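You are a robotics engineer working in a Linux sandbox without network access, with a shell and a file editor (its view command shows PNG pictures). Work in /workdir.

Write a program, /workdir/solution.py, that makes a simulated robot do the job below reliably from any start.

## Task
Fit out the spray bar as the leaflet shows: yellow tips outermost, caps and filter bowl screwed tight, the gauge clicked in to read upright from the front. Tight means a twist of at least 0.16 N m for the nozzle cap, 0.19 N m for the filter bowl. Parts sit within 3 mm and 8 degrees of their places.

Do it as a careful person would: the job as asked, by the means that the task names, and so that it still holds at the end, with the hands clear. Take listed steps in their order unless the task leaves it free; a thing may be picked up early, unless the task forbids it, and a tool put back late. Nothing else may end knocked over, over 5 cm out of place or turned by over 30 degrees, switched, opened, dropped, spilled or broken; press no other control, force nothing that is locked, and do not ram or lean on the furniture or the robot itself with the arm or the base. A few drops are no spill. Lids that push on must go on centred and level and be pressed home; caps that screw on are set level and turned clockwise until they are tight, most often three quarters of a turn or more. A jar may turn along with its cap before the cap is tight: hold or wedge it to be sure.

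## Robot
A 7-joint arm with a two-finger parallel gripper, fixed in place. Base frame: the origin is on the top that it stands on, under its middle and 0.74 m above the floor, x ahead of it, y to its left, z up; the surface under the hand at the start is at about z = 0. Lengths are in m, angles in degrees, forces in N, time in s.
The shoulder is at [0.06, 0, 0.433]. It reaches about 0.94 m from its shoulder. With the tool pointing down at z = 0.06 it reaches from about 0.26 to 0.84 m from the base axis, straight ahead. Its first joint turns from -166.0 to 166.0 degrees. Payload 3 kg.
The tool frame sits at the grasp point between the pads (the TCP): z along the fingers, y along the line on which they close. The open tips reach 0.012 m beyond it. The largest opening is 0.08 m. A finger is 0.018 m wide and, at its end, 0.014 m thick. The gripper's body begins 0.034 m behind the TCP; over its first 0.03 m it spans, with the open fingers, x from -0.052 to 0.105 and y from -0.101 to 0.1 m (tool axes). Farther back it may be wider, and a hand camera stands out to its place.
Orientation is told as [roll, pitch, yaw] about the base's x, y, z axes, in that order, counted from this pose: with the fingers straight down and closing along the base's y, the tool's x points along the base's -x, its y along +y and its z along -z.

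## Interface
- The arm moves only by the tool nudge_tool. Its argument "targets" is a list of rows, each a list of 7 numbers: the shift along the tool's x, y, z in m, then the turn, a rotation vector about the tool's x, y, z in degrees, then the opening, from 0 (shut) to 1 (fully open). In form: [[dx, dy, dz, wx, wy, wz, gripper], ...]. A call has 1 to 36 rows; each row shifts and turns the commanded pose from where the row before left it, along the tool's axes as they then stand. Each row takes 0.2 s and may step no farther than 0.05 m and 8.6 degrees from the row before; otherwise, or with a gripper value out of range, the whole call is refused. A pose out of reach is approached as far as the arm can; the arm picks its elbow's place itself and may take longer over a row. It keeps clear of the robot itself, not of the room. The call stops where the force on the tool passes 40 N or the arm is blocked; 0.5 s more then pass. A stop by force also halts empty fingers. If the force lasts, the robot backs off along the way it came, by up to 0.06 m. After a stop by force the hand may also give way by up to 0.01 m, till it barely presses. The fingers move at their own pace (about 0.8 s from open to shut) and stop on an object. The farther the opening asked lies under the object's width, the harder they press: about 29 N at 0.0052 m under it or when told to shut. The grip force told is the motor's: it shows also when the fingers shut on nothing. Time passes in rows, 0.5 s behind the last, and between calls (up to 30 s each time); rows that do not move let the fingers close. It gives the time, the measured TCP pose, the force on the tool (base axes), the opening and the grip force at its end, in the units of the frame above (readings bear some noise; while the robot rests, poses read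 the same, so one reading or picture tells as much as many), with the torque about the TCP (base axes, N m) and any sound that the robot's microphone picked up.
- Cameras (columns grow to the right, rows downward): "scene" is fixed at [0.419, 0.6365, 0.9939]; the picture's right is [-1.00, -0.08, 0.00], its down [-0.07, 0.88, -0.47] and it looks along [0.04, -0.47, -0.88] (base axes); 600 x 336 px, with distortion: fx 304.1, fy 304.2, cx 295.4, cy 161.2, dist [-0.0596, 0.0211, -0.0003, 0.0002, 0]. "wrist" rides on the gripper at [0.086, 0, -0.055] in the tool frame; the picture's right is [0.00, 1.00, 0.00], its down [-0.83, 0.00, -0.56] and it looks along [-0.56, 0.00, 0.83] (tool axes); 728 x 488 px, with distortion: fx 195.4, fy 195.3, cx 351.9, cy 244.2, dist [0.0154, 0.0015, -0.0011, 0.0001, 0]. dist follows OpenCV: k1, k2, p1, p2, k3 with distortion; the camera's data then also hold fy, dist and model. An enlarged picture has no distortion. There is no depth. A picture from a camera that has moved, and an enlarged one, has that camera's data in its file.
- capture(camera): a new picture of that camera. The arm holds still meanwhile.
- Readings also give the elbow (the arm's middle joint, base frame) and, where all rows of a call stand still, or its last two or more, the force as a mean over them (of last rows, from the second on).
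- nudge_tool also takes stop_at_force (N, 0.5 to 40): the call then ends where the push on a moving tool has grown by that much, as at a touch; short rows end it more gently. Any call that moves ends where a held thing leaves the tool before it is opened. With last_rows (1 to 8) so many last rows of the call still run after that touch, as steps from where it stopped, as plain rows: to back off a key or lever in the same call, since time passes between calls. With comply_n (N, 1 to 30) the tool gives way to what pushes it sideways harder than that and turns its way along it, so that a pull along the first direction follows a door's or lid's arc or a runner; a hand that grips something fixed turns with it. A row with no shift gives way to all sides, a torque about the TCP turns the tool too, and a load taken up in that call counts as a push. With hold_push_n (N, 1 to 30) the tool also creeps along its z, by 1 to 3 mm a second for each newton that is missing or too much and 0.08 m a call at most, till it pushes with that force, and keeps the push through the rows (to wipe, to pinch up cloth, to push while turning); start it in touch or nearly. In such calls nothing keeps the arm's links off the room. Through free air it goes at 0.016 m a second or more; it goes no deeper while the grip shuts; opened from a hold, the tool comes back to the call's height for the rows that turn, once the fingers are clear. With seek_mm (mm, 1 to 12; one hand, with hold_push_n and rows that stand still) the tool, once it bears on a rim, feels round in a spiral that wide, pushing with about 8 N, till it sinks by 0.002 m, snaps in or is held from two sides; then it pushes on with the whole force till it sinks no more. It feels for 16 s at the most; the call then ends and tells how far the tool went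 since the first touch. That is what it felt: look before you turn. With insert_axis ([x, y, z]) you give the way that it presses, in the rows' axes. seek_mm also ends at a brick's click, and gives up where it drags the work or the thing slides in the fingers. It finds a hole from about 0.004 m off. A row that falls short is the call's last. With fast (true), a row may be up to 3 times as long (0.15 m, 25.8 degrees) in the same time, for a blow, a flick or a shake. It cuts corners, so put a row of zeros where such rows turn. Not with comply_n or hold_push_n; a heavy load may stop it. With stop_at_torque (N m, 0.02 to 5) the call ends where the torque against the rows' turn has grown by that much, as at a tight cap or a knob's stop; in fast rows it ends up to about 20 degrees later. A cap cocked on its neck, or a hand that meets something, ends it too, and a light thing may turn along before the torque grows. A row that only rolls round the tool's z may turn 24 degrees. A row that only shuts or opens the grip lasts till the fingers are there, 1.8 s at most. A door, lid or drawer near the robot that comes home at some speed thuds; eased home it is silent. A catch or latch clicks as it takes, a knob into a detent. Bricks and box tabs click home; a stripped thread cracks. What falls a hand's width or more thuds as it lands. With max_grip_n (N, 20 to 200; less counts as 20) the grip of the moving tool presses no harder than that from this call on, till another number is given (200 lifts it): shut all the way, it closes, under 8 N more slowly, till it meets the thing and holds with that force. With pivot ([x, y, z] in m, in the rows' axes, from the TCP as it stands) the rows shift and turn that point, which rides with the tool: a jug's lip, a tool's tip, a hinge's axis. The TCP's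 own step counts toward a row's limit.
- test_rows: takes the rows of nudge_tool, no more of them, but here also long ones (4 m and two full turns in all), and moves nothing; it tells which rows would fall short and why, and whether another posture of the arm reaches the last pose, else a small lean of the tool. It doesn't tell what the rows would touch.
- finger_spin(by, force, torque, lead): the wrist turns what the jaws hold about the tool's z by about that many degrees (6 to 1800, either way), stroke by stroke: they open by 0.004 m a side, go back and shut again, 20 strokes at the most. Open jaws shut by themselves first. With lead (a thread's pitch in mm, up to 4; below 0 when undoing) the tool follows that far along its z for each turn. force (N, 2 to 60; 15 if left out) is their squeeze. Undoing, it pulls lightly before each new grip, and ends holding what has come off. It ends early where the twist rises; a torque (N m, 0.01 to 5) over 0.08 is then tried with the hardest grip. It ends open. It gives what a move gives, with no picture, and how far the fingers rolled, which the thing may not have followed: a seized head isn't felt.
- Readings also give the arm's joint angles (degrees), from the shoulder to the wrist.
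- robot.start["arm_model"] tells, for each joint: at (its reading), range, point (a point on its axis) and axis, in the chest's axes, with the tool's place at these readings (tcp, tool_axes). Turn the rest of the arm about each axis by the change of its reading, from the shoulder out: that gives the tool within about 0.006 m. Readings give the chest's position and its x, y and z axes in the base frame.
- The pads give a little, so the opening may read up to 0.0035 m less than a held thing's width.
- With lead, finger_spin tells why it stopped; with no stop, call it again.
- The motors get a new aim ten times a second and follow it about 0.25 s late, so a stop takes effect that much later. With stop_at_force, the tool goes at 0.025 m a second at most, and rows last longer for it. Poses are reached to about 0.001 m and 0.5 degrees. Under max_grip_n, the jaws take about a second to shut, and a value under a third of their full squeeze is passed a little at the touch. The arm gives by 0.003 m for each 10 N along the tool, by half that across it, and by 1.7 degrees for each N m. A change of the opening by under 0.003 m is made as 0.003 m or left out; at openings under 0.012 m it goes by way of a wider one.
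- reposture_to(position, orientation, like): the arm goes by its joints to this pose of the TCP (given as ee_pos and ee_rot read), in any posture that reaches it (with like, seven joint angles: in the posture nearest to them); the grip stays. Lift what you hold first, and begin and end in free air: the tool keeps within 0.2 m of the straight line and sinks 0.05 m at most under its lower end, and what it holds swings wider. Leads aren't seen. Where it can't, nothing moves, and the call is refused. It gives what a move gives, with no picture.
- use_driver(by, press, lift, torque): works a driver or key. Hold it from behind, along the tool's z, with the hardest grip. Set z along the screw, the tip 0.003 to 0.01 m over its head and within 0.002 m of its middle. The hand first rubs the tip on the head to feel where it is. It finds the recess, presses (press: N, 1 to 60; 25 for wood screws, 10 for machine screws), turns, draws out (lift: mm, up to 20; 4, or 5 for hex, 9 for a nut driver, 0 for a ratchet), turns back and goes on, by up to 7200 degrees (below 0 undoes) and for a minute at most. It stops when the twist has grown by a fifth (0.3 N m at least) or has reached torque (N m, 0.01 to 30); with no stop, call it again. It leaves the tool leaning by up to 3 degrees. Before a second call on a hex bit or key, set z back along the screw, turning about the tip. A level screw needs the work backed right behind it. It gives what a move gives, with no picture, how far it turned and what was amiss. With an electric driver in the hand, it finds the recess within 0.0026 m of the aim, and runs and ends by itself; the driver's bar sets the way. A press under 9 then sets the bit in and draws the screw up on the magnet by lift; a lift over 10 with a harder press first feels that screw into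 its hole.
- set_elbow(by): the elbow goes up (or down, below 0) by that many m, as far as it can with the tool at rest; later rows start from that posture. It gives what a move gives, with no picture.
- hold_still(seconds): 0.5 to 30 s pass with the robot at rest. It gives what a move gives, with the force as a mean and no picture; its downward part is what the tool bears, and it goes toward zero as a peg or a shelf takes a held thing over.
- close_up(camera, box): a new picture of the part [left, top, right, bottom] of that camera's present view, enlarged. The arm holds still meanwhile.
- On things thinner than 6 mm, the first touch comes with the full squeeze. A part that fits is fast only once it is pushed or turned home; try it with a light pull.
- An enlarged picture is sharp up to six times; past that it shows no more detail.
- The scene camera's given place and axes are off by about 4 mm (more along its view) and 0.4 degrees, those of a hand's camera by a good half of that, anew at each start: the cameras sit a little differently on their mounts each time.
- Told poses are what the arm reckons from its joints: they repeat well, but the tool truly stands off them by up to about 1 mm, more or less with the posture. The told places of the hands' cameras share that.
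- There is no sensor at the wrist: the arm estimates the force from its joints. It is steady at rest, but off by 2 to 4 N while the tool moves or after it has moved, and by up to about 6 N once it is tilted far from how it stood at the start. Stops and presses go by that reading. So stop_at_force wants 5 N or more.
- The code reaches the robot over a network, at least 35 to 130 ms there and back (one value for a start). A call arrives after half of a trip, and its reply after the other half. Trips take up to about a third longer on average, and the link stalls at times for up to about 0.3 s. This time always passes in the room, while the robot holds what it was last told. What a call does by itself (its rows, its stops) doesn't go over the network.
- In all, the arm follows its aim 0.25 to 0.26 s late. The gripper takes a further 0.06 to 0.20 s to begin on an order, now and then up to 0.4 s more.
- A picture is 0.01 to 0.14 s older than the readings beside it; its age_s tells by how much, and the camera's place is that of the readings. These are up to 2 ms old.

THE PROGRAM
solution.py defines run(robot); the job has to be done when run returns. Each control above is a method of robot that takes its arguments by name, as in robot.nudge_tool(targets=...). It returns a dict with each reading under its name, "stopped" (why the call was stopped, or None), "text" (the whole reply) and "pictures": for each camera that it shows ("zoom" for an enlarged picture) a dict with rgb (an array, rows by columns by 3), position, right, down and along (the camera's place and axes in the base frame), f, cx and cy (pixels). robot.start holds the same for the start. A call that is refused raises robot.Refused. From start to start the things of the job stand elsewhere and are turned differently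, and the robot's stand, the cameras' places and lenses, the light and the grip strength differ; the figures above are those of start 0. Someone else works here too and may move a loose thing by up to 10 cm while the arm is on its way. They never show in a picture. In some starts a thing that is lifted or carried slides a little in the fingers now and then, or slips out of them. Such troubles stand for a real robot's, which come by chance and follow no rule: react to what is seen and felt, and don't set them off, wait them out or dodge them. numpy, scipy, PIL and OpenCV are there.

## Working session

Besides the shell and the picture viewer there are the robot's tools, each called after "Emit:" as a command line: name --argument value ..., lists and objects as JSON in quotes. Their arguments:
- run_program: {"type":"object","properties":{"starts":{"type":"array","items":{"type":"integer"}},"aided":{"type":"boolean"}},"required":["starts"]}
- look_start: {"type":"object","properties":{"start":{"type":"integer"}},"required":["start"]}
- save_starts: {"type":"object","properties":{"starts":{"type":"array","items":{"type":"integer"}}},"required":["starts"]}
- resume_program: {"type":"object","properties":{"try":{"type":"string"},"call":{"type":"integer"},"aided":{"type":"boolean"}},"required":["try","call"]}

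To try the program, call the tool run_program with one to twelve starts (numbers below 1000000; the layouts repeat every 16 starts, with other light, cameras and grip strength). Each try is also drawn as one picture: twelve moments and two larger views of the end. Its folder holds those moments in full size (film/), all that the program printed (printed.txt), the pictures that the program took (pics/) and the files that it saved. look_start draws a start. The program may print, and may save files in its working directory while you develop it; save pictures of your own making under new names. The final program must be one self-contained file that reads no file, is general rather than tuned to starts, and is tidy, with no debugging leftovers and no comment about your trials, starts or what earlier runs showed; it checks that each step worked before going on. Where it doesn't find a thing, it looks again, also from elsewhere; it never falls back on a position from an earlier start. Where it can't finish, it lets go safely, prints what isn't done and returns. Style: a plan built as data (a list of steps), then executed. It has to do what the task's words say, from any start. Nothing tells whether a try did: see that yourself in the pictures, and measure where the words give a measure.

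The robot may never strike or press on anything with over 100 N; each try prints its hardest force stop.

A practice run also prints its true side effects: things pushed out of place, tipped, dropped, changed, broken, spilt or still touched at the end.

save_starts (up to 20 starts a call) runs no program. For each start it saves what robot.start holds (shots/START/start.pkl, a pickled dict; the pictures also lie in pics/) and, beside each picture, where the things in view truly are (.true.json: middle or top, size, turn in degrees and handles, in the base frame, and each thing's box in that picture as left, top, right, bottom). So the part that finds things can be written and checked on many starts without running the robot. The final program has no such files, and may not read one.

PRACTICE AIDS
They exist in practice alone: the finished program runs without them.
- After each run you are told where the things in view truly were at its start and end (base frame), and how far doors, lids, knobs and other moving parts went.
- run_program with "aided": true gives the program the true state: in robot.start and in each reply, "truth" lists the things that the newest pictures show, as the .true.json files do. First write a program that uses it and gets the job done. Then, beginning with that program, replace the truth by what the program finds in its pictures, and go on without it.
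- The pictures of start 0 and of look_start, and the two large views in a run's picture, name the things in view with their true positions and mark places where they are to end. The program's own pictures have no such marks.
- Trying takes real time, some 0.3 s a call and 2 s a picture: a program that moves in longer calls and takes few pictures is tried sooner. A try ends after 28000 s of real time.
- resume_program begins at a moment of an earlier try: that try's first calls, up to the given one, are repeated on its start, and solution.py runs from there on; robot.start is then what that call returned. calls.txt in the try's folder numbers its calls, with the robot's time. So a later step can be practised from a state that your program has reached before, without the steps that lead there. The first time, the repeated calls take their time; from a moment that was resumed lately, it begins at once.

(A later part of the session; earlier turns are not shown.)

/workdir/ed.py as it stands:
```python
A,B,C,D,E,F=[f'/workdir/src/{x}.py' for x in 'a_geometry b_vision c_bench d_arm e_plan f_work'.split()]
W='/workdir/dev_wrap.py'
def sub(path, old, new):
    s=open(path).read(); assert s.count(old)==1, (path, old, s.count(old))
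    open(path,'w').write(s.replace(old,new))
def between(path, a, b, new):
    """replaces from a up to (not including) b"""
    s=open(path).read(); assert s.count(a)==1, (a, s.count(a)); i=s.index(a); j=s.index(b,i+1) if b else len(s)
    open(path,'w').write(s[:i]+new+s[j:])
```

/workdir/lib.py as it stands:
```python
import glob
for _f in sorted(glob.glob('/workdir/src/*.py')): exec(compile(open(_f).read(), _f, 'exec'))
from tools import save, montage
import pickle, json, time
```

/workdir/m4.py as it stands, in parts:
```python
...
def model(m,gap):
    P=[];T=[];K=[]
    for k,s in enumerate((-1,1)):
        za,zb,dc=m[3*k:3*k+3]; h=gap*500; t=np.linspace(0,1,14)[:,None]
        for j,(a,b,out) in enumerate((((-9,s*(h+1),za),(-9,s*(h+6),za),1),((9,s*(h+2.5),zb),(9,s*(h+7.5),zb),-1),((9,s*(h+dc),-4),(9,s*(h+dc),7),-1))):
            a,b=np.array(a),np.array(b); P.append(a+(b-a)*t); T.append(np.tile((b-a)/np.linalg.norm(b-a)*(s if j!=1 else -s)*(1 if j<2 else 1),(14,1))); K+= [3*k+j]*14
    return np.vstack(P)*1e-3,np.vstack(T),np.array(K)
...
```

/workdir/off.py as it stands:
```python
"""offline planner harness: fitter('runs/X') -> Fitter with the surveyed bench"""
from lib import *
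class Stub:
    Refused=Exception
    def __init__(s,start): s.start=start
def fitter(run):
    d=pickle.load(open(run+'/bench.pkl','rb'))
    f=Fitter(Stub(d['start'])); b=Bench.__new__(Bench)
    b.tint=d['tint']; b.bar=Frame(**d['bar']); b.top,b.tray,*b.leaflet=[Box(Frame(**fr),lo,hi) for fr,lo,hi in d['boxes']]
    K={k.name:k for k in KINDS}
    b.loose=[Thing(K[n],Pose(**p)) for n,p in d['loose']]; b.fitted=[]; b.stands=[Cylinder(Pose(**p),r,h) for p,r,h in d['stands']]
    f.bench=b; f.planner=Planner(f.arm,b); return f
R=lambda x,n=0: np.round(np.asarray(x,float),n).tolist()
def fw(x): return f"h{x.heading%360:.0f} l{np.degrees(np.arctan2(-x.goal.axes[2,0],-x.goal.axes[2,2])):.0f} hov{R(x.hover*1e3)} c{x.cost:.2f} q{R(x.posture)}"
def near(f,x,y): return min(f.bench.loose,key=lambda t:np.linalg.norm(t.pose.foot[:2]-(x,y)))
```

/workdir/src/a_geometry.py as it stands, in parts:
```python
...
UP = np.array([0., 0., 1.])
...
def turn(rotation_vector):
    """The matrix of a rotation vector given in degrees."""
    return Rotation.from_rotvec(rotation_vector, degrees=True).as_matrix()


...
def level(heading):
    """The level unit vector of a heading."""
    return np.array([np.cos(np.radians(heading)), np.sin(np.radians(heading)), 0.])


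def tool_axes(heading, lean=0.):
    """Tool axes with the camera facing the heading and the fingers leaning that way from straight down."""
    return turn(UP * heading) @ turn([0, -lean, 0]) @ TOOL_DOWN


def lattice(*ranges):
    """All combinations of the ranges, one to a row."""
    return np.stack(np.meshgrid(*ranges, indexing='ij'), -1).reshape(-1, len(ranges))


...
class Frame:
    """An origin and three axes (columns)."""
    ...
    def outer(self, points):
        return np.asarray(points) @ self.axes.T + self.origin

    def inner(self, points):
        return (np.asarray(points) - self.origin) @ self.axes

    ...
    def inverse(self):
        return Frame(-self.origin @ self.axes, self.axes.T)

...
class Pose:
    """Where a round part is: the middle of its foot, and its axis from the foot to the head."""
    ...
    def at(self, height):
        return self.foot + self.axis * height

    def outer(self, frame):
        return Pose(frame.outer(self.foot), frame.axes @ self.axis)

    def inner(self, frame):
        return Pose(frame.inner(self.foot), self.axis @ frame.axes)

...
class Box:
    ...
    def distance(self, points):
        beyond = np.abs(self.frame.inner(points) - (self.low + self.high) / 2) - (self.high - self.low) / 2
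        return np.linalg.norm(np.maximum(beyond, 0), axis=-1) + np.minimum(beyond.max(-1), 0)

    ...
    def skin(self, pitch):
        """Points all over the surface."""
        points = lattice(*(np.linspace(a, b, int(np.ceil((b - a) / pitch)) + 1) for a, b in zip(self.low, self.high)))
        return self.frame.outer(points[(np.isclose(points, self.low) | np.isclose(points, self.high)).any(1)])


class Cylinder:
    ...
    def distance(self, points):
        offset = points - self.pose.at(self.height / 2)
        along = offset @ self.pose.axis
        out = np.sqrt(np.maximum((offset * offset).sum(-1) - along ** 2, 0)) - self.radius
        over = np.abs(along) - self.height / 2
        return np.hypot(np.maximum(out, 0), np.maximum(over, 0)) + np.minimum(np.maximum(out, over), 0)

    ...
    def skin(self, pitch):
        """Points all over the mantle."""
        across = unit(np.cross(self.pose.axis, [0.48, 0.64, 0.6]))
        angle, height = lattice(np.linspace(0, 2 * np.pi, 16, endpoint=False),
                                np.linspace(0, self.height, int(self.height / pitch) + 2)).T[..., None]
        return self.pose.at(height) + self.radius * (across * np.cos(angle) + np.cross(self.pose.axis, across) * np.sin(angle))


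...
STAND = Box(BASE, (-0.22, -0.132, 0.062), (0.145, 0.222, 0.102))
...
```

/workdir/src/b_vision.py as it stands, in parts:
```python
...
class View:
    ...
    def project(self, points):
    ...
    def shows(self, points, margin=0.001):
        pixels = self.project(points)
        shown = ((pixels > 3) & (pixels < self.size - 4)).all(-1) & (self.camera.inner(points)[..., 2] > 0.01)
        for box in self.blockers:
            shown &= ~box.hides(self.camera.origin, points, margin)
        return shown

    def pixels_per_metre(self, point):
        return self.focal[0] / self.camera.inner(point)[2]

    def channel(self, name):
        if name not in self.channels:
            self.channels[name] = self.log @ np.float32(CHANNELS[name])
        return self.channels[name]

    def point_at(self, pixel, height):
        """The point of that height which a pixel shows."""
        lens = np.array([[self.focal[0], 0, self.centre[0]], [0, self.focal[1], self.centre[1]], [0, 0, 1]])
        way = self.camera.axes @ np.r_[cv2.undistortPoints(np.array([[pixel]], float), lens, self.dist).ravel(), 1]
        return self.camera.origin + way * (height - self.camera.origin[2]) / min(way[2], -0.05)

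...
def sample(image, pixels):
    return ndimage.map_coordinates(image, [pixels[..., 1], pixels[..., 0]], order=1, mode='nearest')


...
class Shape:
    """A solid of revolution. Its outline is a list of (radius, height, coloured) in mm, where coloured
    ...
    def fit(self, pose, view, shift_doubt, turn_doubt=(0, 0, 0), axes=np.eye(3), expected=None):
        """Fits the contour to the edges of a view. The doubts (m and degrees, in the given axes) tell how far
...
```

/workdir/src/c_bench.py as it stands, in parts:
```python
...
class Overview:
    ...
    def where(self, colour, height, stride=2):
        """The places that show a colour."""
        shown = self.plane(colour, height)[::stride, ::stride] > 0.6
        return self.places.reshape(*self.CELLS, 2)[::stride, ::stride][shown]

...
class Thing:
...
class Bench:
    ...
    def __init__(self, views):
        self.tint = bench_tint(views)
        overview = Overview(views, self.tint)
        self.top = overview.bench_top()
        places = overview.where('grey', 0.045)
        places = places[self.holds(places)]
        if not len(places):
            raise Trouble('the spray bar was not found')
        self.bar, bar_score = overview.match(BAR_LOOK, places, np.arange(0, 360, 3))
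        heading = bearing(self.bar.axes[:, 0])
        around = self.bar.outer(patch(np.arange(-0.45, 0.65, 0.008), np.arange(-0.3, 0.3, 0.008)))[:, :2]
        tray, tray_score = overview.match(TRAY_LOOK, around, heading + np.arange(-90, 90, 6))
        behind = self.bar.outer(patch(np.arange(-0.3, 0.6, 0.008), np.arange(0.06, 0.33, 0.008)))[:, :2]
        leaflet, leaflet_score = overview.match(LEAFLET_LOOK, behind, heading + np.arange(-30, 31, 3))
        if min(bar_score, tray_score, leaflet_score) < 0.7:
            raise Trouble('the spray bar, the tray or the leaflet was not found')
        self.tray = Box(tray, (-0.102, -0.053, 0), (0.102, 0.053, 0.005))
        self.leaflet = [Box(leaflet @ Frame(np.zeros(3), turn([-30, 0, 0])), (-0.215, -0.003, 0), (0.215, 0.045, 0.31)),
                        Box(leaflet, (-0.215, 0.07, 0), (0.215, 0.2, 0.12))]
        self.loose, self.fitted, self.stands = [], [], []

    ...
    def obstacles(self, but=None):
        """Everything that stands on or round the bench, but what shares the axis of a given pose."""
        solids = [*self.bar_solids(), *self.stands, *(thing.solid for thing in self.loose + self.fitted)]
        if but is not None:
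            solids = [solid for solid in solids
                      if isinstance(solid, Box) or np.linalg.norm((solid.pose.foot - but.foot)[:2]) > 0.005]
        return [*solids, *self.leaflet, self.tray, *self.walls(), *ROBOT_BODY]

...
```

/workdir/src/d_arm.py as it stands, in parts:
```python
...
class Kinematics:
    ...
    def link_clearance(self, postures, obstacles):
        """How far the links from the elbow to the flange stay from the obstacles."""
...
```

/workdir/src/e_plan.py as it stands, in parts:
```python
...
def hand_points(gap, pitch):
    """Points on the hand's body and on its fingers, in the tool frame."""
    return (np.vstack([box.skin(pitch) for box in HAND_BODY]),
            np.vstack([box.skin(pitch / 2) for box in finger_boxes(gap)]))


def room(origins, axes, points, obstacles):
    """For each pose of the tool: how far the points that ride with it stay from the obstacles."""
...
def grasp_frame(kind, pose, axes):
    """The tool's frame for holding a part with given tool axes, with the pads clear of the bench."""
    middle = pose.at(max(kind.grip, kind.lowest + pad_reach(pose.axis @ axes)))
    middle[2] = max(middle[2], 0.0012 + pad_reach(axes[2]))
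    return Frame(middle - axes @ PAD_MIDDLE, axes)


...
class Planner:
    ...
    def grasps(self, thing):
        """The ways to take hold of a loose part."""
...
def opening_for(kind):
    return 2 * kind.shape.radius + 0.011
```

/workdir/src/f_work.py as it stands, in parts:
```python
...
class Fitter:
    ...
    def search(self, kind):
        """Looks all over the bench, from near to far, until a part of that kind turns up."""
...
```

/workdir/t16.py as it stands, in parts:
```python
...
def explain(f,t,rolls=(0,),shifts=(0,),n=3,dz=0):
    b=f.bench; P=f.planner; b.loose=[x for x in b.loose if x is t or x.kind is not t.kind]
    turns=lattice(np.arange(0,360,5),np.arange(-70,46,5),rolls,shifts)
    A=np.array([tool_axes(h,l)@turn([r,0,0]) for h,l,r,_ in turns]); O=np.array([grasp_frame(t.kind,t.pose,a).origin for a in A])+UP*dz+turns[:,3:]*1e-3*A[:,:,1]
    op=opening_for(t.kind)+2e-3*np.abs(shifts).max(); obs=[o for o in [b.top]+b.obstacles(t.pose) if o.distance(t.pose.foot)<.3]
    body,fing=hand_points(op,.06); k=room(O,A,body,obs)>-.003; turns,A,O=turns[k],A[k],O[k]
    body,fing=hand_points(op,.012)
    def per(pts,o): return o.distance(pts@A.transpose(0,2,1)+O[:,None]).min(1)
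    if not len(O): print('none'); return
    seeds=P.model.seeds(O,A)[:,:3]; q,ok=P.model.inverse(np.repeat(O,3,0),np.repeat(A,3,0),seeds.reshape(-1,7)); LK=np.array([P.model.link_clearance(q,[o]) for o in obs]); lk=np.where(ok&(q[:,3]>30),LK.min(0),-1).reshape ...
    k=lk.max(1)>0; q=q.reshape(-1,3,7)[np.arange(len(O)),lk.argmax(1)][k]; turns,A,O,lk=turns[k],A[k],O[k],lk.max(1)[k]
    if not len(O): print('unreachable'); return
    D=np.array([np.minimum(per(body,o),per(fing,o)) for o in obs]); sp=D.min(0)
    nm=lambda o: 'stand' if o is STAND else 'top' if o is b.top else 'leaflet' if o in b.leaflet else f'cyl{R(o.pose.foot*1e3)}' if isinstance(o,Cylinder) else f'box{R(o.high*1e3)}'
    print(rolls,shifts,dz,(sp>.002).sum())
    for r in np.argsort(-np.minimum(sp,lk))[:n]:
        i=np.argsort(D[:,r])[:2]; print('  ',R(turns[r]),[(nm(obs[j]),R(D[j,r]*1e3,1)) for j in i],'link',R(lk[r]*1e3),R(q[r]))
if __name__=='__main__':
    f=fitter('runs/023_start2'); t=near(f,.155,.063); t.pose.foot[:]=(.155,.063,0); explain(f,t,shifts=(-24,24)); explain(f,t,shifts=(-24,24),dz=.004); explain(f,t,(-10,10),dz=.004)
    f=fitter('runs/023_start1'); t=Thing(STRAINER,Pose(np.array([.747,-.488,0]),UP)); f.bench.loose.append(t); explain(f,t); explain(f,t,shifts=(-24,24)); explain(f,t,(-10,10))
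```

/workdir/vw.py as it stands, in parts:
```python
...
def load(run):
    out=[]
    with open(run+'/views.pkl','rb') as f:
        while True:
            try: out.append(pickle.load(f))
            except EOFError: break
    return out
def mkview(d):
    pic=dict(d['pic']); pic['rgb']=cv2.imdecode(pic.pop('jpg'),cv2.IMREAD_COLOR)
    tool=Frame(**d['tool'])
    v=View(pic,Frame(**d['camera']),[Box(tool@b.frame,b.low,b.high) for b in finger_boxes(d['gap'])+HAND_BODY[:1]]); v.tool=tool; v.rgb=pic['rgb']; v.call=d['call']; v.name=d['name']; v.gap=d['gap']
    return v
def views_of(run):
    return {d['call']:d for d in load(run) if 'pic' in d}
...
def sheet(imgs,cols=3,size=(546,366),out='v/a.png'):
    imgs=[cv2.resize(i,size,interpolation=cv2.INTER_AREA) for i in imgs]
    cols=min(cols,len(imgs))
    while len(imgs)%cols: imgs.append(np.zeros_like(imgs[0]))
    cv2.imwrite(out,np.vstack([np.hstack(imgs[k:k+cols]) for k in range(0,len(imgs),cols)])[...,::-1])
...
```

```bash
cd /workdir && python - <<'E'
from vw import *
from off import *
imgs=[]
for run,c in (('runs/023_start1',120),('runs/023_start1',233),('runs/023_start0',None),('runs/023_start4',None)):
    f=fitter(run); b=f.bench; L=b.leaflet[1].frame
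    V=views_of(run)
    if c is None: c=max((k for k,d in V.items() if d['name'] in('look_at','take','survey')),key=lambda k:abs(L.inner(V[k]['camera']['origin'])[0])+2*L.inner(V[k]['camera']['origin'])[1])
    v=mkview(V[c]); print(run,c,R(L.inner(v.camera.origin)*1e3))
    img=(255*(v.rgb/255.)**.7).astype(np.uint8)
    for s in(-1,1):
        P=L.outer([[s*.21,0,0],[s*.21,.153,.265],[s*.21,.193,0],[s*.21,0,0]])
        for p in v.project(P): cv2.circle(img,tuple(int(x) for x in p),2,(255,0,255),-1)
    imgs.append(img)
sheet(imgs,2,(728,488))
E
```

```text
runs/023_start1 120 [404.0, -198.0, 374.0]
runs/023_start1 233 [358.0, -150.0, 294.0]
runs/023_start0 587 [356.0, 10.0, 115.0]
runs/023_start4 173 [311.0, -78.0, 170.0]
```

View /workdir/v/a.png

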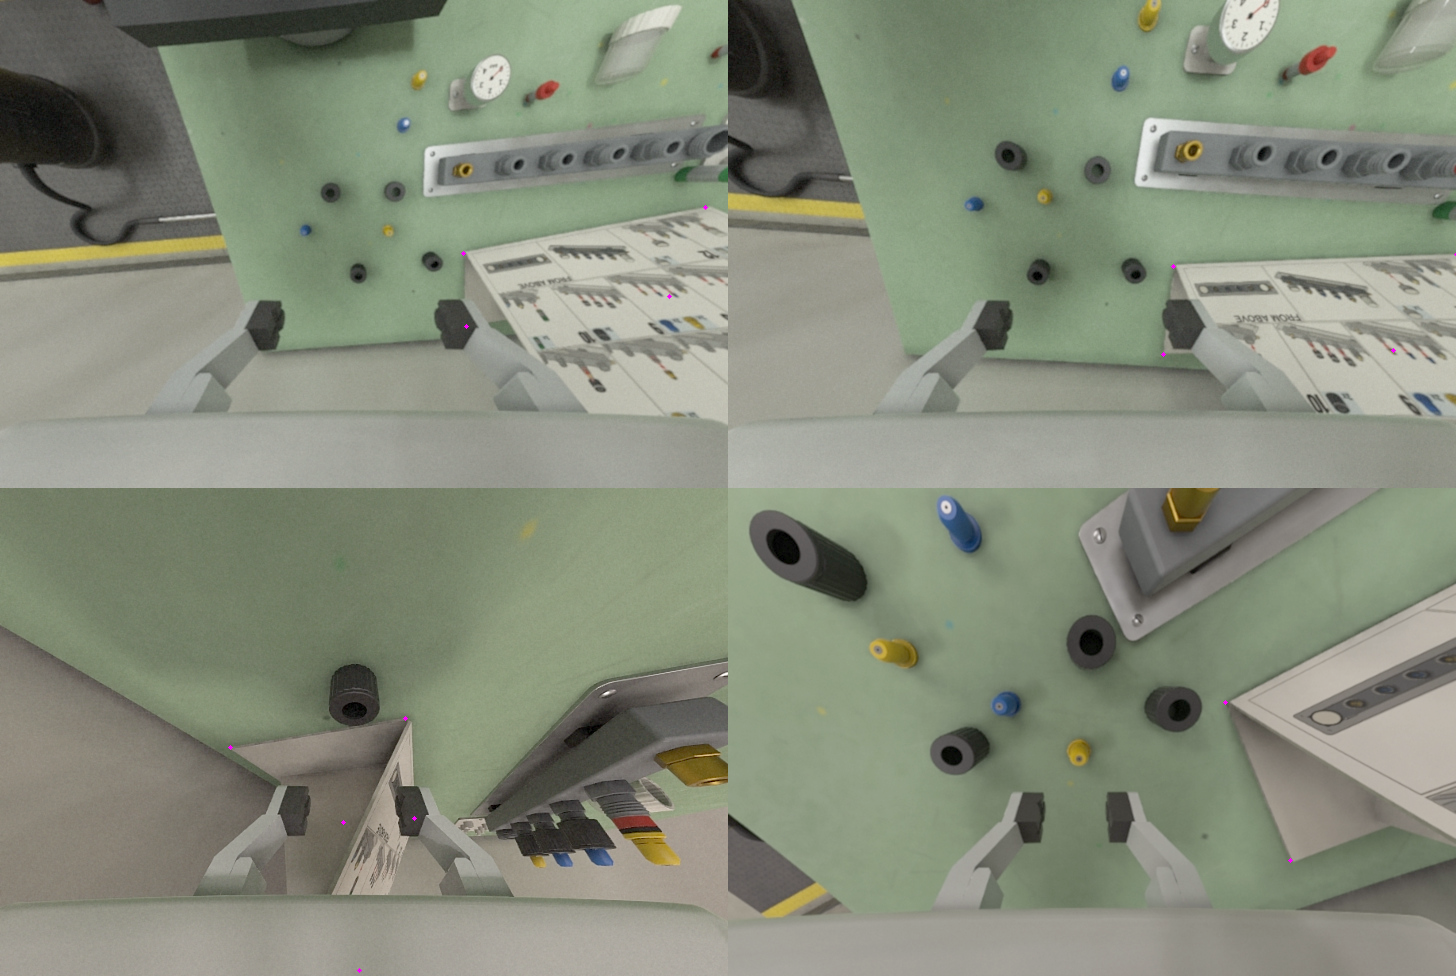

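```bash
cd /workdir && cp -r src src_bak2 && python - <<'E'
from ed import *
between(C,"        self.leaflet = [Box(","        self.loose, self.fitted","""        self.leaflet = [Box(leaflet @ Frame(np.zeros(3), turn([-30, 0, 0])), (-0.215, -0.003, 0), (0.215, 0.008, 0.31)),
                        Box(leaflet, (-0.215, 0, 0), (0.215, 0.196, 0.003))]
""")
sub('/workdir/off.py',"    K={k.name","""    L=b.leaflet[1].frame; b.leaflet=[Box(L @ Frame(np.zeros(3), turn([-30, 0, 0])), (-0.215, -0.003, 0), (0.215, 0.008, 0.31)),Box(L, (-0.215, 0, 0), (0.215, 0.196, 0.003))]
    K={k.name""")
E
cat > t17.py <<'E'
from off import *
rng=np.random.default_rng(0)
def explore(f,t,maxroll=15,dzmax=.006,dxmax=.004,op=None):
    b=f.bench; P=f.planner
    op=op or opening_for(t.kind); obs=[o for o in [b.top]+b.obstacles(t.pose) if o.distance(t.pose.foot)<.3]
    body,fing=hand_points(op,.014)
    lo=np.array([0,-70,-maxroll,0,-dxmax]); hi=np.array([360,45,maxroll,dzmax,dxmax])
    X=rng.uniform(lo,hi,(3000,5))
    nm=lambda o: 'stand' if o is STAND else 'top' if o is b.top else 'leaflet' if o in b.leaflet else f'cyl{R(o.pose.foot*1e3)}' if isinstance(o,Cylinder) else f'box{R(o.high*1e3)}'
    for it in range(4):
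        A=np.array([tool_axes(h,l)@turn([r,0,0]) for h,l,r,_,_ in X]); O=np.array([grasp_frame(t.kind,t.pose,a).origin for a in A])-X[:,3:4]*A[:,:,2]+X[:,4:5]*A[:,:,0]
        def per(pts,o): return o.distance(pts@A.transpose(0,2,1)+O[:,None]).min(1)
        D=np.array([np.minimum(per(body,o),per(fing,o)+(.003 if o is b.top else 0)) for o in obs]); sp=D.min(0)
        k=np.argsort(-sp)[:400]; X,A,O,D,sp=X[k],A[k],O[k],D[:,k],sp[k]
        seeds=P.model.seeds(O,A); q,ok=P.model.inverse(np.repeat(O,5,0),np.repeat(A,5,0),seeds.reshape(-1,7)); lk=np.where(ok&(q[:,3]>30),P.model.link_clearance(q,[b.top]+b.obstacles(t.pose)),-1).reshape(-1,5)
        q=q.reshape(-1,5,7)[np.arange(len(O)),lk.argmax(1)]; sc=np.minimum(sp,lk.max(1)); k=np.argsort(-sc)[:40]
        if it==3:
            for r in k[:3]:
                i=np.argsort(D[:,r])[:3]; print('  ',R(X[r]*[1,1,1,1e3,1e3],1),[(nm(obs[j]),R(D[j,r]*1e3,1)) for j in i],'link',R(lk[r].max()*1e3),R(q[r]))
        X=np.clip(np.repeat(X[k],25,0)+rng.normal(size=(1000,5))*[6,4,4,.002,.002]/(1+it),lo-[90,0,0,0,0],hi+[90,0,0,0,0])
if __name__=='__main__':
    f=fitter('runs/023_start2'); t=near(f,.155,.063); print(t.kind.name,t.pose); t.pose.foot[:]=(.155,.063,0)
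    f.bench.loose=[x for x in f.bench.loose if x is t or x.kind not in (STRAINER,SEAL,BLUE_TIP,YELLOW_TIP)]
    for a in ((0,0,0),(15,0,0),(0,.006,.004),(15,.006,.004),(25,.006,.004)): print(a); explore(f,t,*a)
    f=fitter('runs/023_start1'); t=Thing(STRAINER,Pose(np.array([.747,-.488,0]),UP)); f.bench.loose.append(t)
    for a in ((0,0,0),(15,0,0),(15,.006,.004)): print(a); explore(f,t,*a)
E
time python t17.py
```

```text
yellow tip Pose(foot=array([ 0.15461107,  0.06319923, -0.00242874]), axis=array([1.22624522e-16, 9.01521794e-17, 1.00000000e+00]))
(0, 0, 0)
   [335.6, -57.3, 0.0, 0.0, 0.0] [('cyl[190.0, 126.0, 7.0]', -3.4), ('box[357.0, 21.0, 46.0]', -3.4), ('cyl[300.0, 101.0, 0.0]', -2.4)] link 34.0 [-19.0, 48.0, 13.0, 157.0, 13.0, 32.0, 5.0]
   [335.8, -57.8, 0.0, 0.0, 0.0] [('cyl[190.0, 126.0, 7.0]', -3.4), ('box[357.0, 21.0, 46.0]', -3.4), ('cyl[300.0, 101.0, 0.0]', -2.5)] link 33.0 [-19.0, 48.0, 13.0, 156.0, 13.0, 32.0, 5.0]
   [335.2, -56.1, 0.0, 0.0, 0.0] [('box[357.0, 21.0, 46.0]', -3.4), ('cyl[190.0, 126.0, 7.0]', -3.4), ('stand', -2.9)] link 36.0 [-19.0, 48.0, 13.0, 158.0, 13.0, 30.0, 5.0]
(15, 0, 0)
   [348.9, -51.2, -15.0, 0.0, 0.0] [('cyl[190.0, 126.0, 7.0]', 0.7), ('stand', 0.9), ('cyl[60.0, 0.0, 100.0]', 1.4)] link 47.0 [-12.0, 46.0, 11.0, 159.0, 34.0, 28.0, -20.0]
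   [348.8, -51.3, -15.0, 0.0, 0.0] [('cyl[190.0, 126.0, 7.0]', 0.6), ('stand', 0.8), ('cyl[60.0, 0.0, 100.0]', 1.7)] link 47.0 [37.0, 49.0, -18.0, 154.0, 71.0, 55.0, -44.0]
   [348.1, -53.9, -15.0, 0.0, 0.0] [('cyl[190.0, 126.0, 7.0]', 0.5), ('top', 0.7), ('stand', 1.3)] link 45.0 [-27.0, 49.0, 15.0, 159.0, 10.0, 27.0, -2.0]
(0, 0.006, 0.004)
   [340.5, -46.9, 0.0, 6.0, 1.0] [('stand', -1.6), ('cyl[190.0, 126.0, 7.0]', -1.5), ('cyl[190.0, 126.0, 0.0]', 9.0)] link 43.0 [42.0, 45.0, -16.0, 157.0, 70.0, 46.0, -33.0]
   [340.7, -45.4, 0.0, 5.8, 0.1] [('cyl[190.0, 126.0, 7.0]', -1.7), ('stand', -1.2), ('cyl[190.0, 126.0, 0.0]', 8.5)] link 44.0 [42.0, 44.0, -16.0, 158.0, 72.0, 45.0, -33.0]
   [340.1, -48.6, 0.0, 6.0, 1.9] [('stand', -1.7), ('cyl[190.0, 126.0, 7.0]', -1.6), ('cyl[300.0, 101.0, 0.0]', 8.7)] link 42.0 [-14.0, 44.0, 14.0, 162.0, 15.0, 22.0, 4.0]
(15, 0.006, 0.004)
   [349.3, -50.9, -15.0, 5.7, -4.0] [('cyl[190.0, 126.0, 7.0]', 3.5), ('top', 3.8), ('stand', 4.4)] link 47.0 [35.0, 49.0, -18.0, 154.0, 69.0, 54.0, -43.0]
   [350.9, -53.0, -15.0, 5.8, 0.6] [('stand', 3.4), ('cyl[190.0, 126.0, 7.0]', 3.4), ('top', 5.5)] link 44.0 [-23.0, 47.0, 15.0, 159.0, 11.0, 28.0, -4.0]
   [350.5, -55.3, -15.0, 6.0, 1.7] [('cyl[300.0, 101.0, 0.0]', 3.3), ('cyl[190.0, 126.0, 7.0]', 3.4), ('stand', 3.5)] link 43.0 [-12.0, 46.0, 10.0, 157.0, 27.0, 34.0, -15.0]
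(25, 0.006, 0.004)
   [352.3, -52.3, -17.6, 6.0, -0.4] [('cyl[60.0, 0.0, 100.0]', 4.0), ('top', 4.9), ('cyl[190.0, 126.0, 7.0]', 4.9)] link 47.0 [35.0, 49.0, -18.0, 154.0, 68.0, 56.0, -44.0]
   [348.9, -51.8, -16.2, 6.0, -3.1] [('top', 3.8), ('cyl[190.0, 126.0, 7.0]', 4.4), ('cyl[300.0, 101.0, 0.0]', 4.6)] link 49.0 [35.0, 49.0, -18.0, 154.0, 69.0, 55.0, -43.0]
   [349.5, -52.2, -15.1, 6.0, -2.7] [('cyl[190.0, 126.0, 7.0]', 3.7), ('stand', 3.9), ('top', 4.0)] link 46.0 [35.0, 49.0, -18.0, 154.0, 68.0, 55.0, -42.0]
(0, 0, 0)
   [314.7, -40.0, 0.0, 0.0, 0.0] [('top', 28.0), ('leaflet', 32.7), ('leaflet', 48.9)] link -1000.0 [-38.0, 93.0, 4.0, 15.0, 1.0, 104.0, 9.0]
   [313.2, -36.7, 0.0, 0.0, 0.0] [('top', 28.0), ('leaflet', 32.2), ('leaflet', 48.4)] link -1000.0 [-38.0, 93.0, 4.0, 15.0, 1.0, 102.0, 10.0]
   [314.8, -39.8, 0.0, 0.0, 0.0] [('top', 28.0), ('leaflet', 32.6), ('leaflet', 48.9)] link -1000.0 [-38.0, 93.0, 4.0, 15.0, 1.0, 104.0, 9.0]
(15, 0, 0)
   [281.2, -47.1, -0.0, 0.0, 0.0] [('top', 28.0), ('leaflet', 42.5), ('leaflet', 43.3)] link -1000.0 [-46.0, 95.0, 19.0, 15.0, 4.0, 102.0, 38.0]
   [331.3, -44.5, -0.0, 0.0, 0.0] [('top', 28.0), ('leaflet', 30.5), ('leaflet', 52.8)] link -1000.0 [-34.0, 93.0, -3.0, 15.0, -1.0, 108.0, -6.0]
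   [34.6, -45.2, -0.0, 0.0, 0.0] [('top', 28.0), ('leaflet', 30.7), ('box[102.0, 53.0, 5.0]', 48.4)] link -1000.0 [-21.0, 96.0, -28.0, 15.0, -6.0, 88.0, -58.0]
(15, 0.006, 0.004)
   [308.2, -32.8, 0.0, 6.0, 4.0] [('top', 35.2), ('leaflet', 37.3), ('leaflet', 51.9)] link -1000.0 [-39.0, 93.0, 5.0, 15.0, 1.0, 98.0, 15.0]
   [142.6, 30.5, 0.0, 6.0, -4.0] [('top', 35.2), ('leaflet', 42.3), ('leaflet', 53.6)] link -1000.0 [-36.0, 92.0, 1.0, 15.0, 0.0, 97.0, -178.0]
   [190.5, 30.5, 0.0, 6.0, -4.0] [('top', 35.2), ('leaflet', 46.2), ('box[102.0, 53.0, 5.0]', 64.6)] link -1000.0 [-0.0, 96.0, -74.0, 53.0, 62.0, 75.0, 116.0]
real	1m15.234s
user	1m3.884s
sys	0m9.408s
```

```bash
cd /workdir && cat > t18.py <<'E'
from vw import *
from off import *
import glob
def gauge_views():
    out=[]
    for run in sorted(glob.glob('runs/02[1-3]_start*')):
        try: V=views_of(run)
        except Exception: continue
        g=None
        for c,d in V.items():
            L=d['truth']; L=L.get('things',[]) if isinstance(L,dict) else L
            for t in L:
                if t['name']=='pressure gauge' and 'centre' in t and t['centre'][2]<.04: g=np.array(t['centre'])
            if g is not None and d['point'] is not None and np.linalg.norm((d['point']-g)[:2])<.03 and d['point'][2]<.06: out.append((run,c,d,g))
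    return out
if __name__=='__main__':
    G=gauge_views(); pickle.dump(G,open('v/gauge.pkl','wb')); print(len(G))
    imgs=[]
    for run,c,d,g in G[:24]:
        v=mkview(d); img=v.rgb.copy(); cv2.putText(img,f"{run[5:]} {c} {d['name']}",(5,32),0,1.1,(255,0,255),2); imgs.append(img)
    sheet(imgs,5,(291,195))
E
python t18.py
```

```text
62
```

View /workdir/v/a.png

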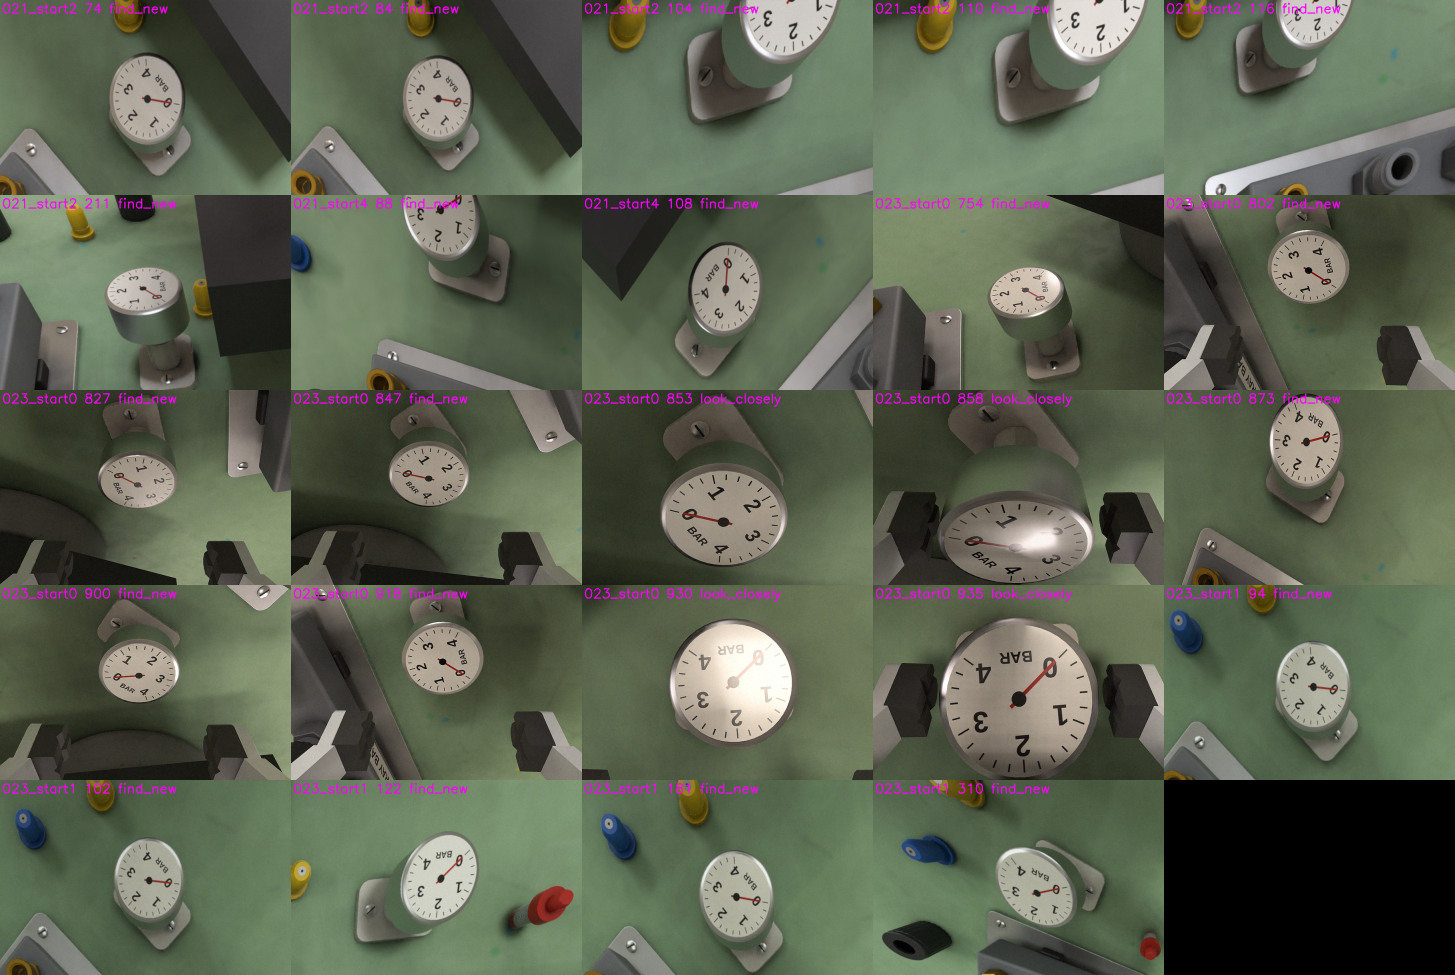

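```bash
cd /workdir && cat > t19.py <<'E'
from vw import *
from off import *
G=pickle.load(open('v/gauge.pkl','rb'))
dial=GAUGE.shape
FACE=Shape('light',[(0,0,0),(23.5,0,1)],.1)
def a(pose,v,span): return dial.search(pose,v,span)[0]
def b(pose,v,span):
    top=FACE.search(Pose(pose.at(.048),UP),v,span)[0]
    return dial.search(Pose(top.at(-.048),UP),v,.004)[0]
def c(pose,v,span):
    sh=lattice(*[np.arange(-span,span+1e-6,.0007)]*2,[0]); n=int(round(len(sh)**.5))
    ring=np.array([level(x) for x in range(0,360,30)]); img=v.channel('dark'); top=pose.at(.048)+sh
    inner=sample(img,v.project(top[:,None]+ring*.0013)); outer=sample(img,v.project(top[:,None]+ring*.004))
    s=(np.percentile(inner,15,axis=1)-np.percentile(outer,70,axis=1)).reshape(n,n)
    pk=np.flatnonzero(s==ndimage.maximum_filter(s,7)); pk=pk[np.argsort(-s.ravel()[pk])[:5]]
    return max((dial.search(Pose(pose.foot+sh[k],UP),v,.0015) for k in pk),key=lambda x:x[1])[0]
res={k:[] for k in 'abc'}
for run,cl,d,g in G:
    v=mkview(d); p=d['point'].copy(); top=v.point_at(v.project(p if d['name']=='find_new' else np.r_[p[:2],.055]),.055)
    pose=Pose(np.r_[top[:2],.007],UP); line=f"{run[5:]} {cl} {d['name'][:5]} ppm{v.pixels_per_metre(top)/1e3:.1f} start{np.linalg.norm((top-g)[:2])*1e3:.0f} shown{v.shows(Cylinder(Pose(g+UP*.024,UP),.025,0.0001).skin(1)).mean():.1f}"
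    for k,fn in zip('abc',(a,b,c)):
        q=dial.fit(fn(pose,v,.014),v,(.004,.004,.002)); e=np.linalg.norm((q[0].foot-g)[:2])*1e3; res[k].append(e<4 and q[1]>.55); line+=f" | {e:4.1f} {q[1]:.2f}"
    if not all(r[-1] for r in res.values()): print(line)
print({k:sum(r) for k,r in res.items()})
E
python t19.py
```

```text
021_start2 74 find_ ppm3.8 start1 shown1.0 | 12.2 0.07 |  0.8 1.00 |  0.8 1.00
021_start2 84 find_ ppm3.6 start1 shown1.0 | 12.3 0.10 |  0.7 1.00 |  0.7 1.00
021_start2 104 find_ ppm4.8 start46 shown0.4 | 49.8 0.05 | 27.9 0.12 | 50.0 0.00
021_start2 110 find_ ppm4.9 start45 shown0.4 | 50.3 0.07 | 28.6 0.06 | 50.5 0.07
021_start2 116 find_ ppm3.9 start6 shown0.4 |  0.4 0.71 |  0.3 0.67 | 14.7 0.16
023_start0 858 look_ ppm7.8 start3 shown1.0 |  8.5 0.05 |  7.0 0.19 | 12.7 0.00
023_start0 918 find_ ppm3.9 start15 shown1.0 |  2.0 1.00 |  2.0 1.00 | 12.4 0.10
023_start0 930 look_ ppm6.5 start2 shown1.0 | 13.6 0.05 |  1.6 0.95 |  1.6 0.95
023_start1 94 find_ ppm3.8 start4 shown1.0 | 15.2 0.07 |  0.9 1.00 |  0.9 1.00
023_start1 102 find_ ppm3.6 start4 shown1.0 | 14.6 0.10 |  0.9 1.00 |  0.9 1.00
023_start1 181 find_ ppm3.8 start19 shown1.0 | 14.6 0.12 |  1.1 1.00 | 14.6 0.07
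023_start1 380 find_ ppm3.8 start19 shown1.0 | 14.4 0.12 |  1.0 1.00 |  1.0 1.00
023_start1 450 find_ ppm3.8 start19 shown1.0 | 14.7 0.10 |  0.9 1.00 |  0.9 1.00
023_start1 496 find_ ppm3.8 start19 shown1.0 | 14.9 0.05 |  0.9 1.00 |  0.9 1.00
023_start1 520 find_ ppm3.8 start19 shown1.0 | 15.8 0.07 |  1.0 1.00 |  1.0 1.00
023_start1 544 find_ ppm3.8 start19 shown1.0 | 14.4 0.12 |  1.0 1.00 |  1.0 1.00
023_start1 557 find_ ppm3.9 start19 shown1.0 | 14.5 0.10 |  0.9 1.00 |  0.9 1.00
023_start2 495 find_ ppm3.8 start16 shown1.0 | 13.2 0.14 |  0.3 0.98 |  0.3 0.98
023_start2 664 find_ ppm3.8 start16 shown1.0 | 12.6 0.10 |  0.3 1.00 |  0.3 1.00
023_start3 72 find_ ppm3.8 start1 shown1.0 | 12.8 0.07 |  0.5 1.00 |  0.5 1.00
023_start3 92 find_ ppm3.8 start2 shown1.0 | 15.4 0.07 |  0.9 1.00 |  0.9 1.00
023_start3 178 find_ ppm4.0 start17 shown0.3 | 25.7 0.00 |  3.2 0.75 | 11.9 0.18
{'a': np.int64(42), 'b': np.int64(59), 'c': np.int64(55)}
```

```bash
cd /workdir && cat > t20.py <<'E'
from off import *
f=fitter('runs/023_start1'); t=Thing(STRAINER,Pose(np.array([.747,-.488,0]),UP)); f.bench.loose.append(t)
t0=time.time(); W=f.planner.grasps(t); print(len(W),time.time()-t0); [print(fw(w)) for w in W[:5]]
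b=f.bench;P=f.planner
X=lattice(np.arange(0,360,10),np.arange(-80,46,10),(-20,0,20))
A=np.array([tool_axes(h,l)@turn([r,0,0]) for h,l,r in X]); O=np.array([grasp_frame(t.kind,t.pose,a).origin for a in A])
seeds=P.model.seeds(O,A); q,ok=P.model.inverse(np.repeat(O,5,0),np.repeat(A,5,0),seeds.reshape(-1,7)); obs=[b.top]+b.obstacles(t.pose)
lk=np.where(ok&(q[:,3]>20),P.model.link_clearance(q,obs),-1).reshape(-1,5); q=q.reshape(-1,5,7)[np.arange(len(O)),lk.argmax(1)]; lk=lk.max(1)
body,fing=hand_points(.032,.014); sp=room(O,A,body,obs)
for r in np.argsort(-np.minimum(lk,sp))[:15]: print(X[r],R(sp[r]*1e3),R(lk[r]*1e3),R(q[r]))
print(P.model.low,P.model.high)
E
python t20.py
```

```text
0 1.0743725299835205
[140 -30   0] -4.0 0.0 [-41.0, 87.0, 10.0, 44.0, -25.0, 20.0, -162.0]
[320  30   0] -4.0 0.0 [-26.0, 88.0, -17.0, 44.0, 25.0, 20.0, -4.0]
[170 -30 -20] -4.0 7.0 [-30.0, 86.0, -10.0, 49.0, -3.0, 11.0, -190.0]
[170 -40 -20] -4.0 1.0 [-40.0, 89.0, 1.0, 46.0, -42.0, 1.0, -161.0]
[180 -20 -20] -4.0 7.0 [-48.0, 94.0, 32.0, 36.0, -58.0, 32.0, -189.0]
[ 90 -60  20] -4.0 33.0 [-14.0, 96.0, -49.0, 46.0, -46.0, 13.0, -53.0]
[160 -30 -20] -4.0 18.0 [-47.0, 91.0, 26.0, 41.0, -72.0, 27.0, -150.0]
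[ 80 -60  20] -4.0 40.0 [-36.0, 93.0, 16.0, 36.0, -106.0, 44.0, -53.0]
[100 -60   0] -4.0 41.0 [-35.0, 96.0, 16.0, 30.0, -99.0, 46.0, -70.0]
[180 -30 -20] -5.0 -4.0 [-44.0, 88.0, 13.0, 47.0, -34.0, 12.0, -191.0]
[10 20 20] -5.0 -3.0 [-20.0, 94.0, -36.0, 38.0, 54.0, 29.0, -59.0]
[140 -50 -20] -5.0 31.0 [-42.0, 88.0, 17.0, 43.0, -103.0, 30.0, -91.0]
[190 -20 -20] -5.0 -3.0 [-47.0, 91.0, 25.0, 39.0, -42.0, 27.0, -206.0]
[150 -60 -20] -5.0 15.0 [-46.0, 89.0, 20.0, 42.0, -136.0, 23.0, -68.0]
[110 -50  20] -5.0 1.0 [-25.0, 94.0, -33.0, 45.0, -28.0, -9.0, -98.0]
[-164.  -99. -164.    6. -164.  -33. -209.] [164.  99. 164. 174. 164. 179. 119.]
```

```bash
cd /workdir && cat > t21.py <<'E'
from off import *
rng=np.random.default_rng(0)
def explore(f,t,maxroll=15,dzmax=.006,elbow=30,n=3):
    b=f.bench; P=f.planner
    op=opening_for(t.kind); obs=[o for o in [b.top]+b.obstacles(t.pose) if o.distance(t.pose.foot)<.3]
    body,fing=hand_points(op,.014)
    lo=np.array([0,-80,-maxroll,0]); hi=np.array([360,45,maxroll,dzmax])
    X=rng.uniform(lo,hi,(2500,4))
    nm=lambda o: 'stand' if o is STAND else 'top' if o is b.top else 'leaflet' if o in b.leaflet else f'cyl{R(o.pose.foot*1e3)}' if isinstance(o,Cylinder) else f'box{R(o.high*1e3)}'
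    for it in range(4):
        A=np.array([tool_axes(h,l)@turn([r,0,0]) for h,l,r,_ in X]); O=np.array([grasp_frame(t.kind,t.pose,a).origin for a in A])-X[:,3:4]*A[:,:,2]
        seeds=P.model.seeds(O,A); q,ok=P.model.inverse(np.repeat(O,5,0),np.repeat(A,5,0),seeds.reshape(-1,7)); lk=np.where(ok&(q[:,3]>elbow),P.model.link_clearance(q,[b.top]+b.obstacles(t.pose)),-1).reshape(-1,5)
        q=q.reshape(-1,5,7)[np.arange(len(O)),lk.argmax(1)]; lk=lk.max(1); k=lk>-.02; X,A,O,q,lk=X[k],A[k],O[k],q[k],lk[k]
        def per(pts,o): return o.distance(pts@A.transpose(0,2,1)+O[:,None]).min(1)
        D=np.array([np.minimum(per(body,o),per(fing,o)+(.003 if o is b.top else 0)) for o in obs]); sp=D.min(0)
        sc=np.minimum(sp,lk); k=np.argsort(-sc)[:40]
        if it==3:
            for r in k[:n]:
                i=np.argsort(D[:,r])[:3]; print('  ',R(X[r]*[1,1,1,1e3],1),[(nm(obs[j]),R(D[j,r]*1e3,1)) for j in i],'link',R(lk[r]*1e3),R(q[r]))
        X=np.clip(np.repeat(X[k],15,0)+rng.normal(size=(600,4))*[8,5,4,.002]/(1+it),lo-[90,0,0,0],hi+[90,0,0,0])
if __name__=='__main__':
    f=fitter('runs/023_start1'); t=Thing(STRAINER,Pose(np.array([.747,-.488,0]),UP)); f.bench.loose.append(t)
    for a in ((0,0),(15,0),(15,.005),(30,0),(0,0,20)): print(a); explore(f,t,*a)
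E
time python t21.py
```

```text
(0, 0)
   [104.9, -59.4, 0.0, 0.0] [('leaflet', -2.6), ('top', 16.9), ('leaflet', 35.0)] link 44.0 [-38.0, 91.0, 15.0, 38.0, -104.0, 41.0, -66.0]
   [104.5, -59.7, 0.0, 0.0] [('leaflet', -2.6), ('top', 16.7), ('leaflet', 34.9)] link 44.0 [-37.0, 91.0, 15.0, 38.0, -104.0, 42.0, -66.0]
   [104.9, -59.9, 0.0, 0.0] [('leaflet', -2.6), ('top', 16.4), ('leaflet', 34.7)] link 44.0 [-38.0, 91.0, 15.0, 38.0, -105.0, 41.0, -66.0]
(15, 0)
   [170.6, -20.6, -13.4, 0.0] [('leaflet', -1.5), ('top', 21.4), ('box[102.0, 53.0, 5.0]', 40.0)] link 4.0 [-39.0, 93.0, 10.0, 32.0, -21.0, 33.0, -195.0]
   [171.6, -20.9, -14.4, 0.0] [('leaflet', -1.8), ('top', 20.9), ('box[102.0, 53.0, 5.0]', 38.3)] link 4.0 [-46.0, 96.0, 34.0, 30.0, -52.0, 36.0, -188.0]
   [172.6, -20.8, -15.0, 0.0] [('leaflet', -1.8), ('top', 20.6), ('box[102.0, 53.0, 5.0]', 37.4)] link 5.0 [-46.0, 96.0, 34.0, 31.0, -53.0, 36.0, -188.0]
(15, 0.005)
   [105.9, -59.5, -4.1, 5.0] [('leaflet', -1.4), ('top', 18.7), ('box[102.0, 53.0, 5.0]', 39.2)] link 49.0 [-36.0, 91.0, 15.0, 38.0, -101.0, 45.0, -68.0]
   [107.4, -58.2, -7.1, 2.7] [('leaflet', -1.5), ('top', 18.7), ('box[102.0, 53.0, 5.0]', 40.7)] link 47.0 [-35.0, 94.0, 15.0, 32.0, -96.0, 46.0, -74.0]
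   [105.6, -58.7, -5.4, 3.2] [('leaflet', -1.6), ('top', 18.7), ('box[102.0, 53.0, 5.0]', 40.3)] link 47.0 [-35.0, 94.0, 15.0, 33.0, -97.0, 46.0, -72.0]
(30, 0)
   [181.7, -11.5, -30.0, 0.0] [('leaflet', 4.6), ('top', 12.2), ('box[102.0, 53.0, 5.0]', 22.6)] link 29.0 [-27.0, 94.0, -20.0, 31.0, -6.0, 32.0, -195.0]
   [182.8, -11.7, -30.0, 0.0] [('leaflet', 3.8), ('top', 12.1), ('box[102.0, 53.0, 5.0]', 22.9)] link 28.0 [-27.0, 93.0, -19.0, 34.0, -7.0, 30.0, -196.0]
   [181.9, -12.3, -30.0, 0.0] [('leaflet', 3.7), ('top', 12.0), ('box[102.0, 53.0, 5.0]', 22.6)] link 28.0 [-26.0, 93.0, -20.0, 35.0, -6.0, 30.0, -195.0]
(0, 0, 20)
   [104.8, -59.8, 0.0, 0.0] [('leaflet', -2.4), ('top', 16.5), ('leaflet', 34.7)] link 44.0 [-37.0, 91.0, 15.0, 38.0, -105.0, 41.0, -66.0]
   [104.8, -59.6, 0.0, 0.0] [('leaflet', -2.4), ('top', 16.8), ('leaflet', 34.9)] link 44.0 [-37.0, 91.0, 15.0, 38.0, -104.0, 41.0, -66.0]
   [104.7, -60.6, 0.0, 0.0] [('leaflet', -2.6), ('top', 15.5), ('leaflet', 34.1)] link 43.0 [-37.0, 91.0, 15.0, 38.0, -106.0, 42.0, -65.0]
real	0m32.673s
user	0m31.183s
sys	0m1.256s
```

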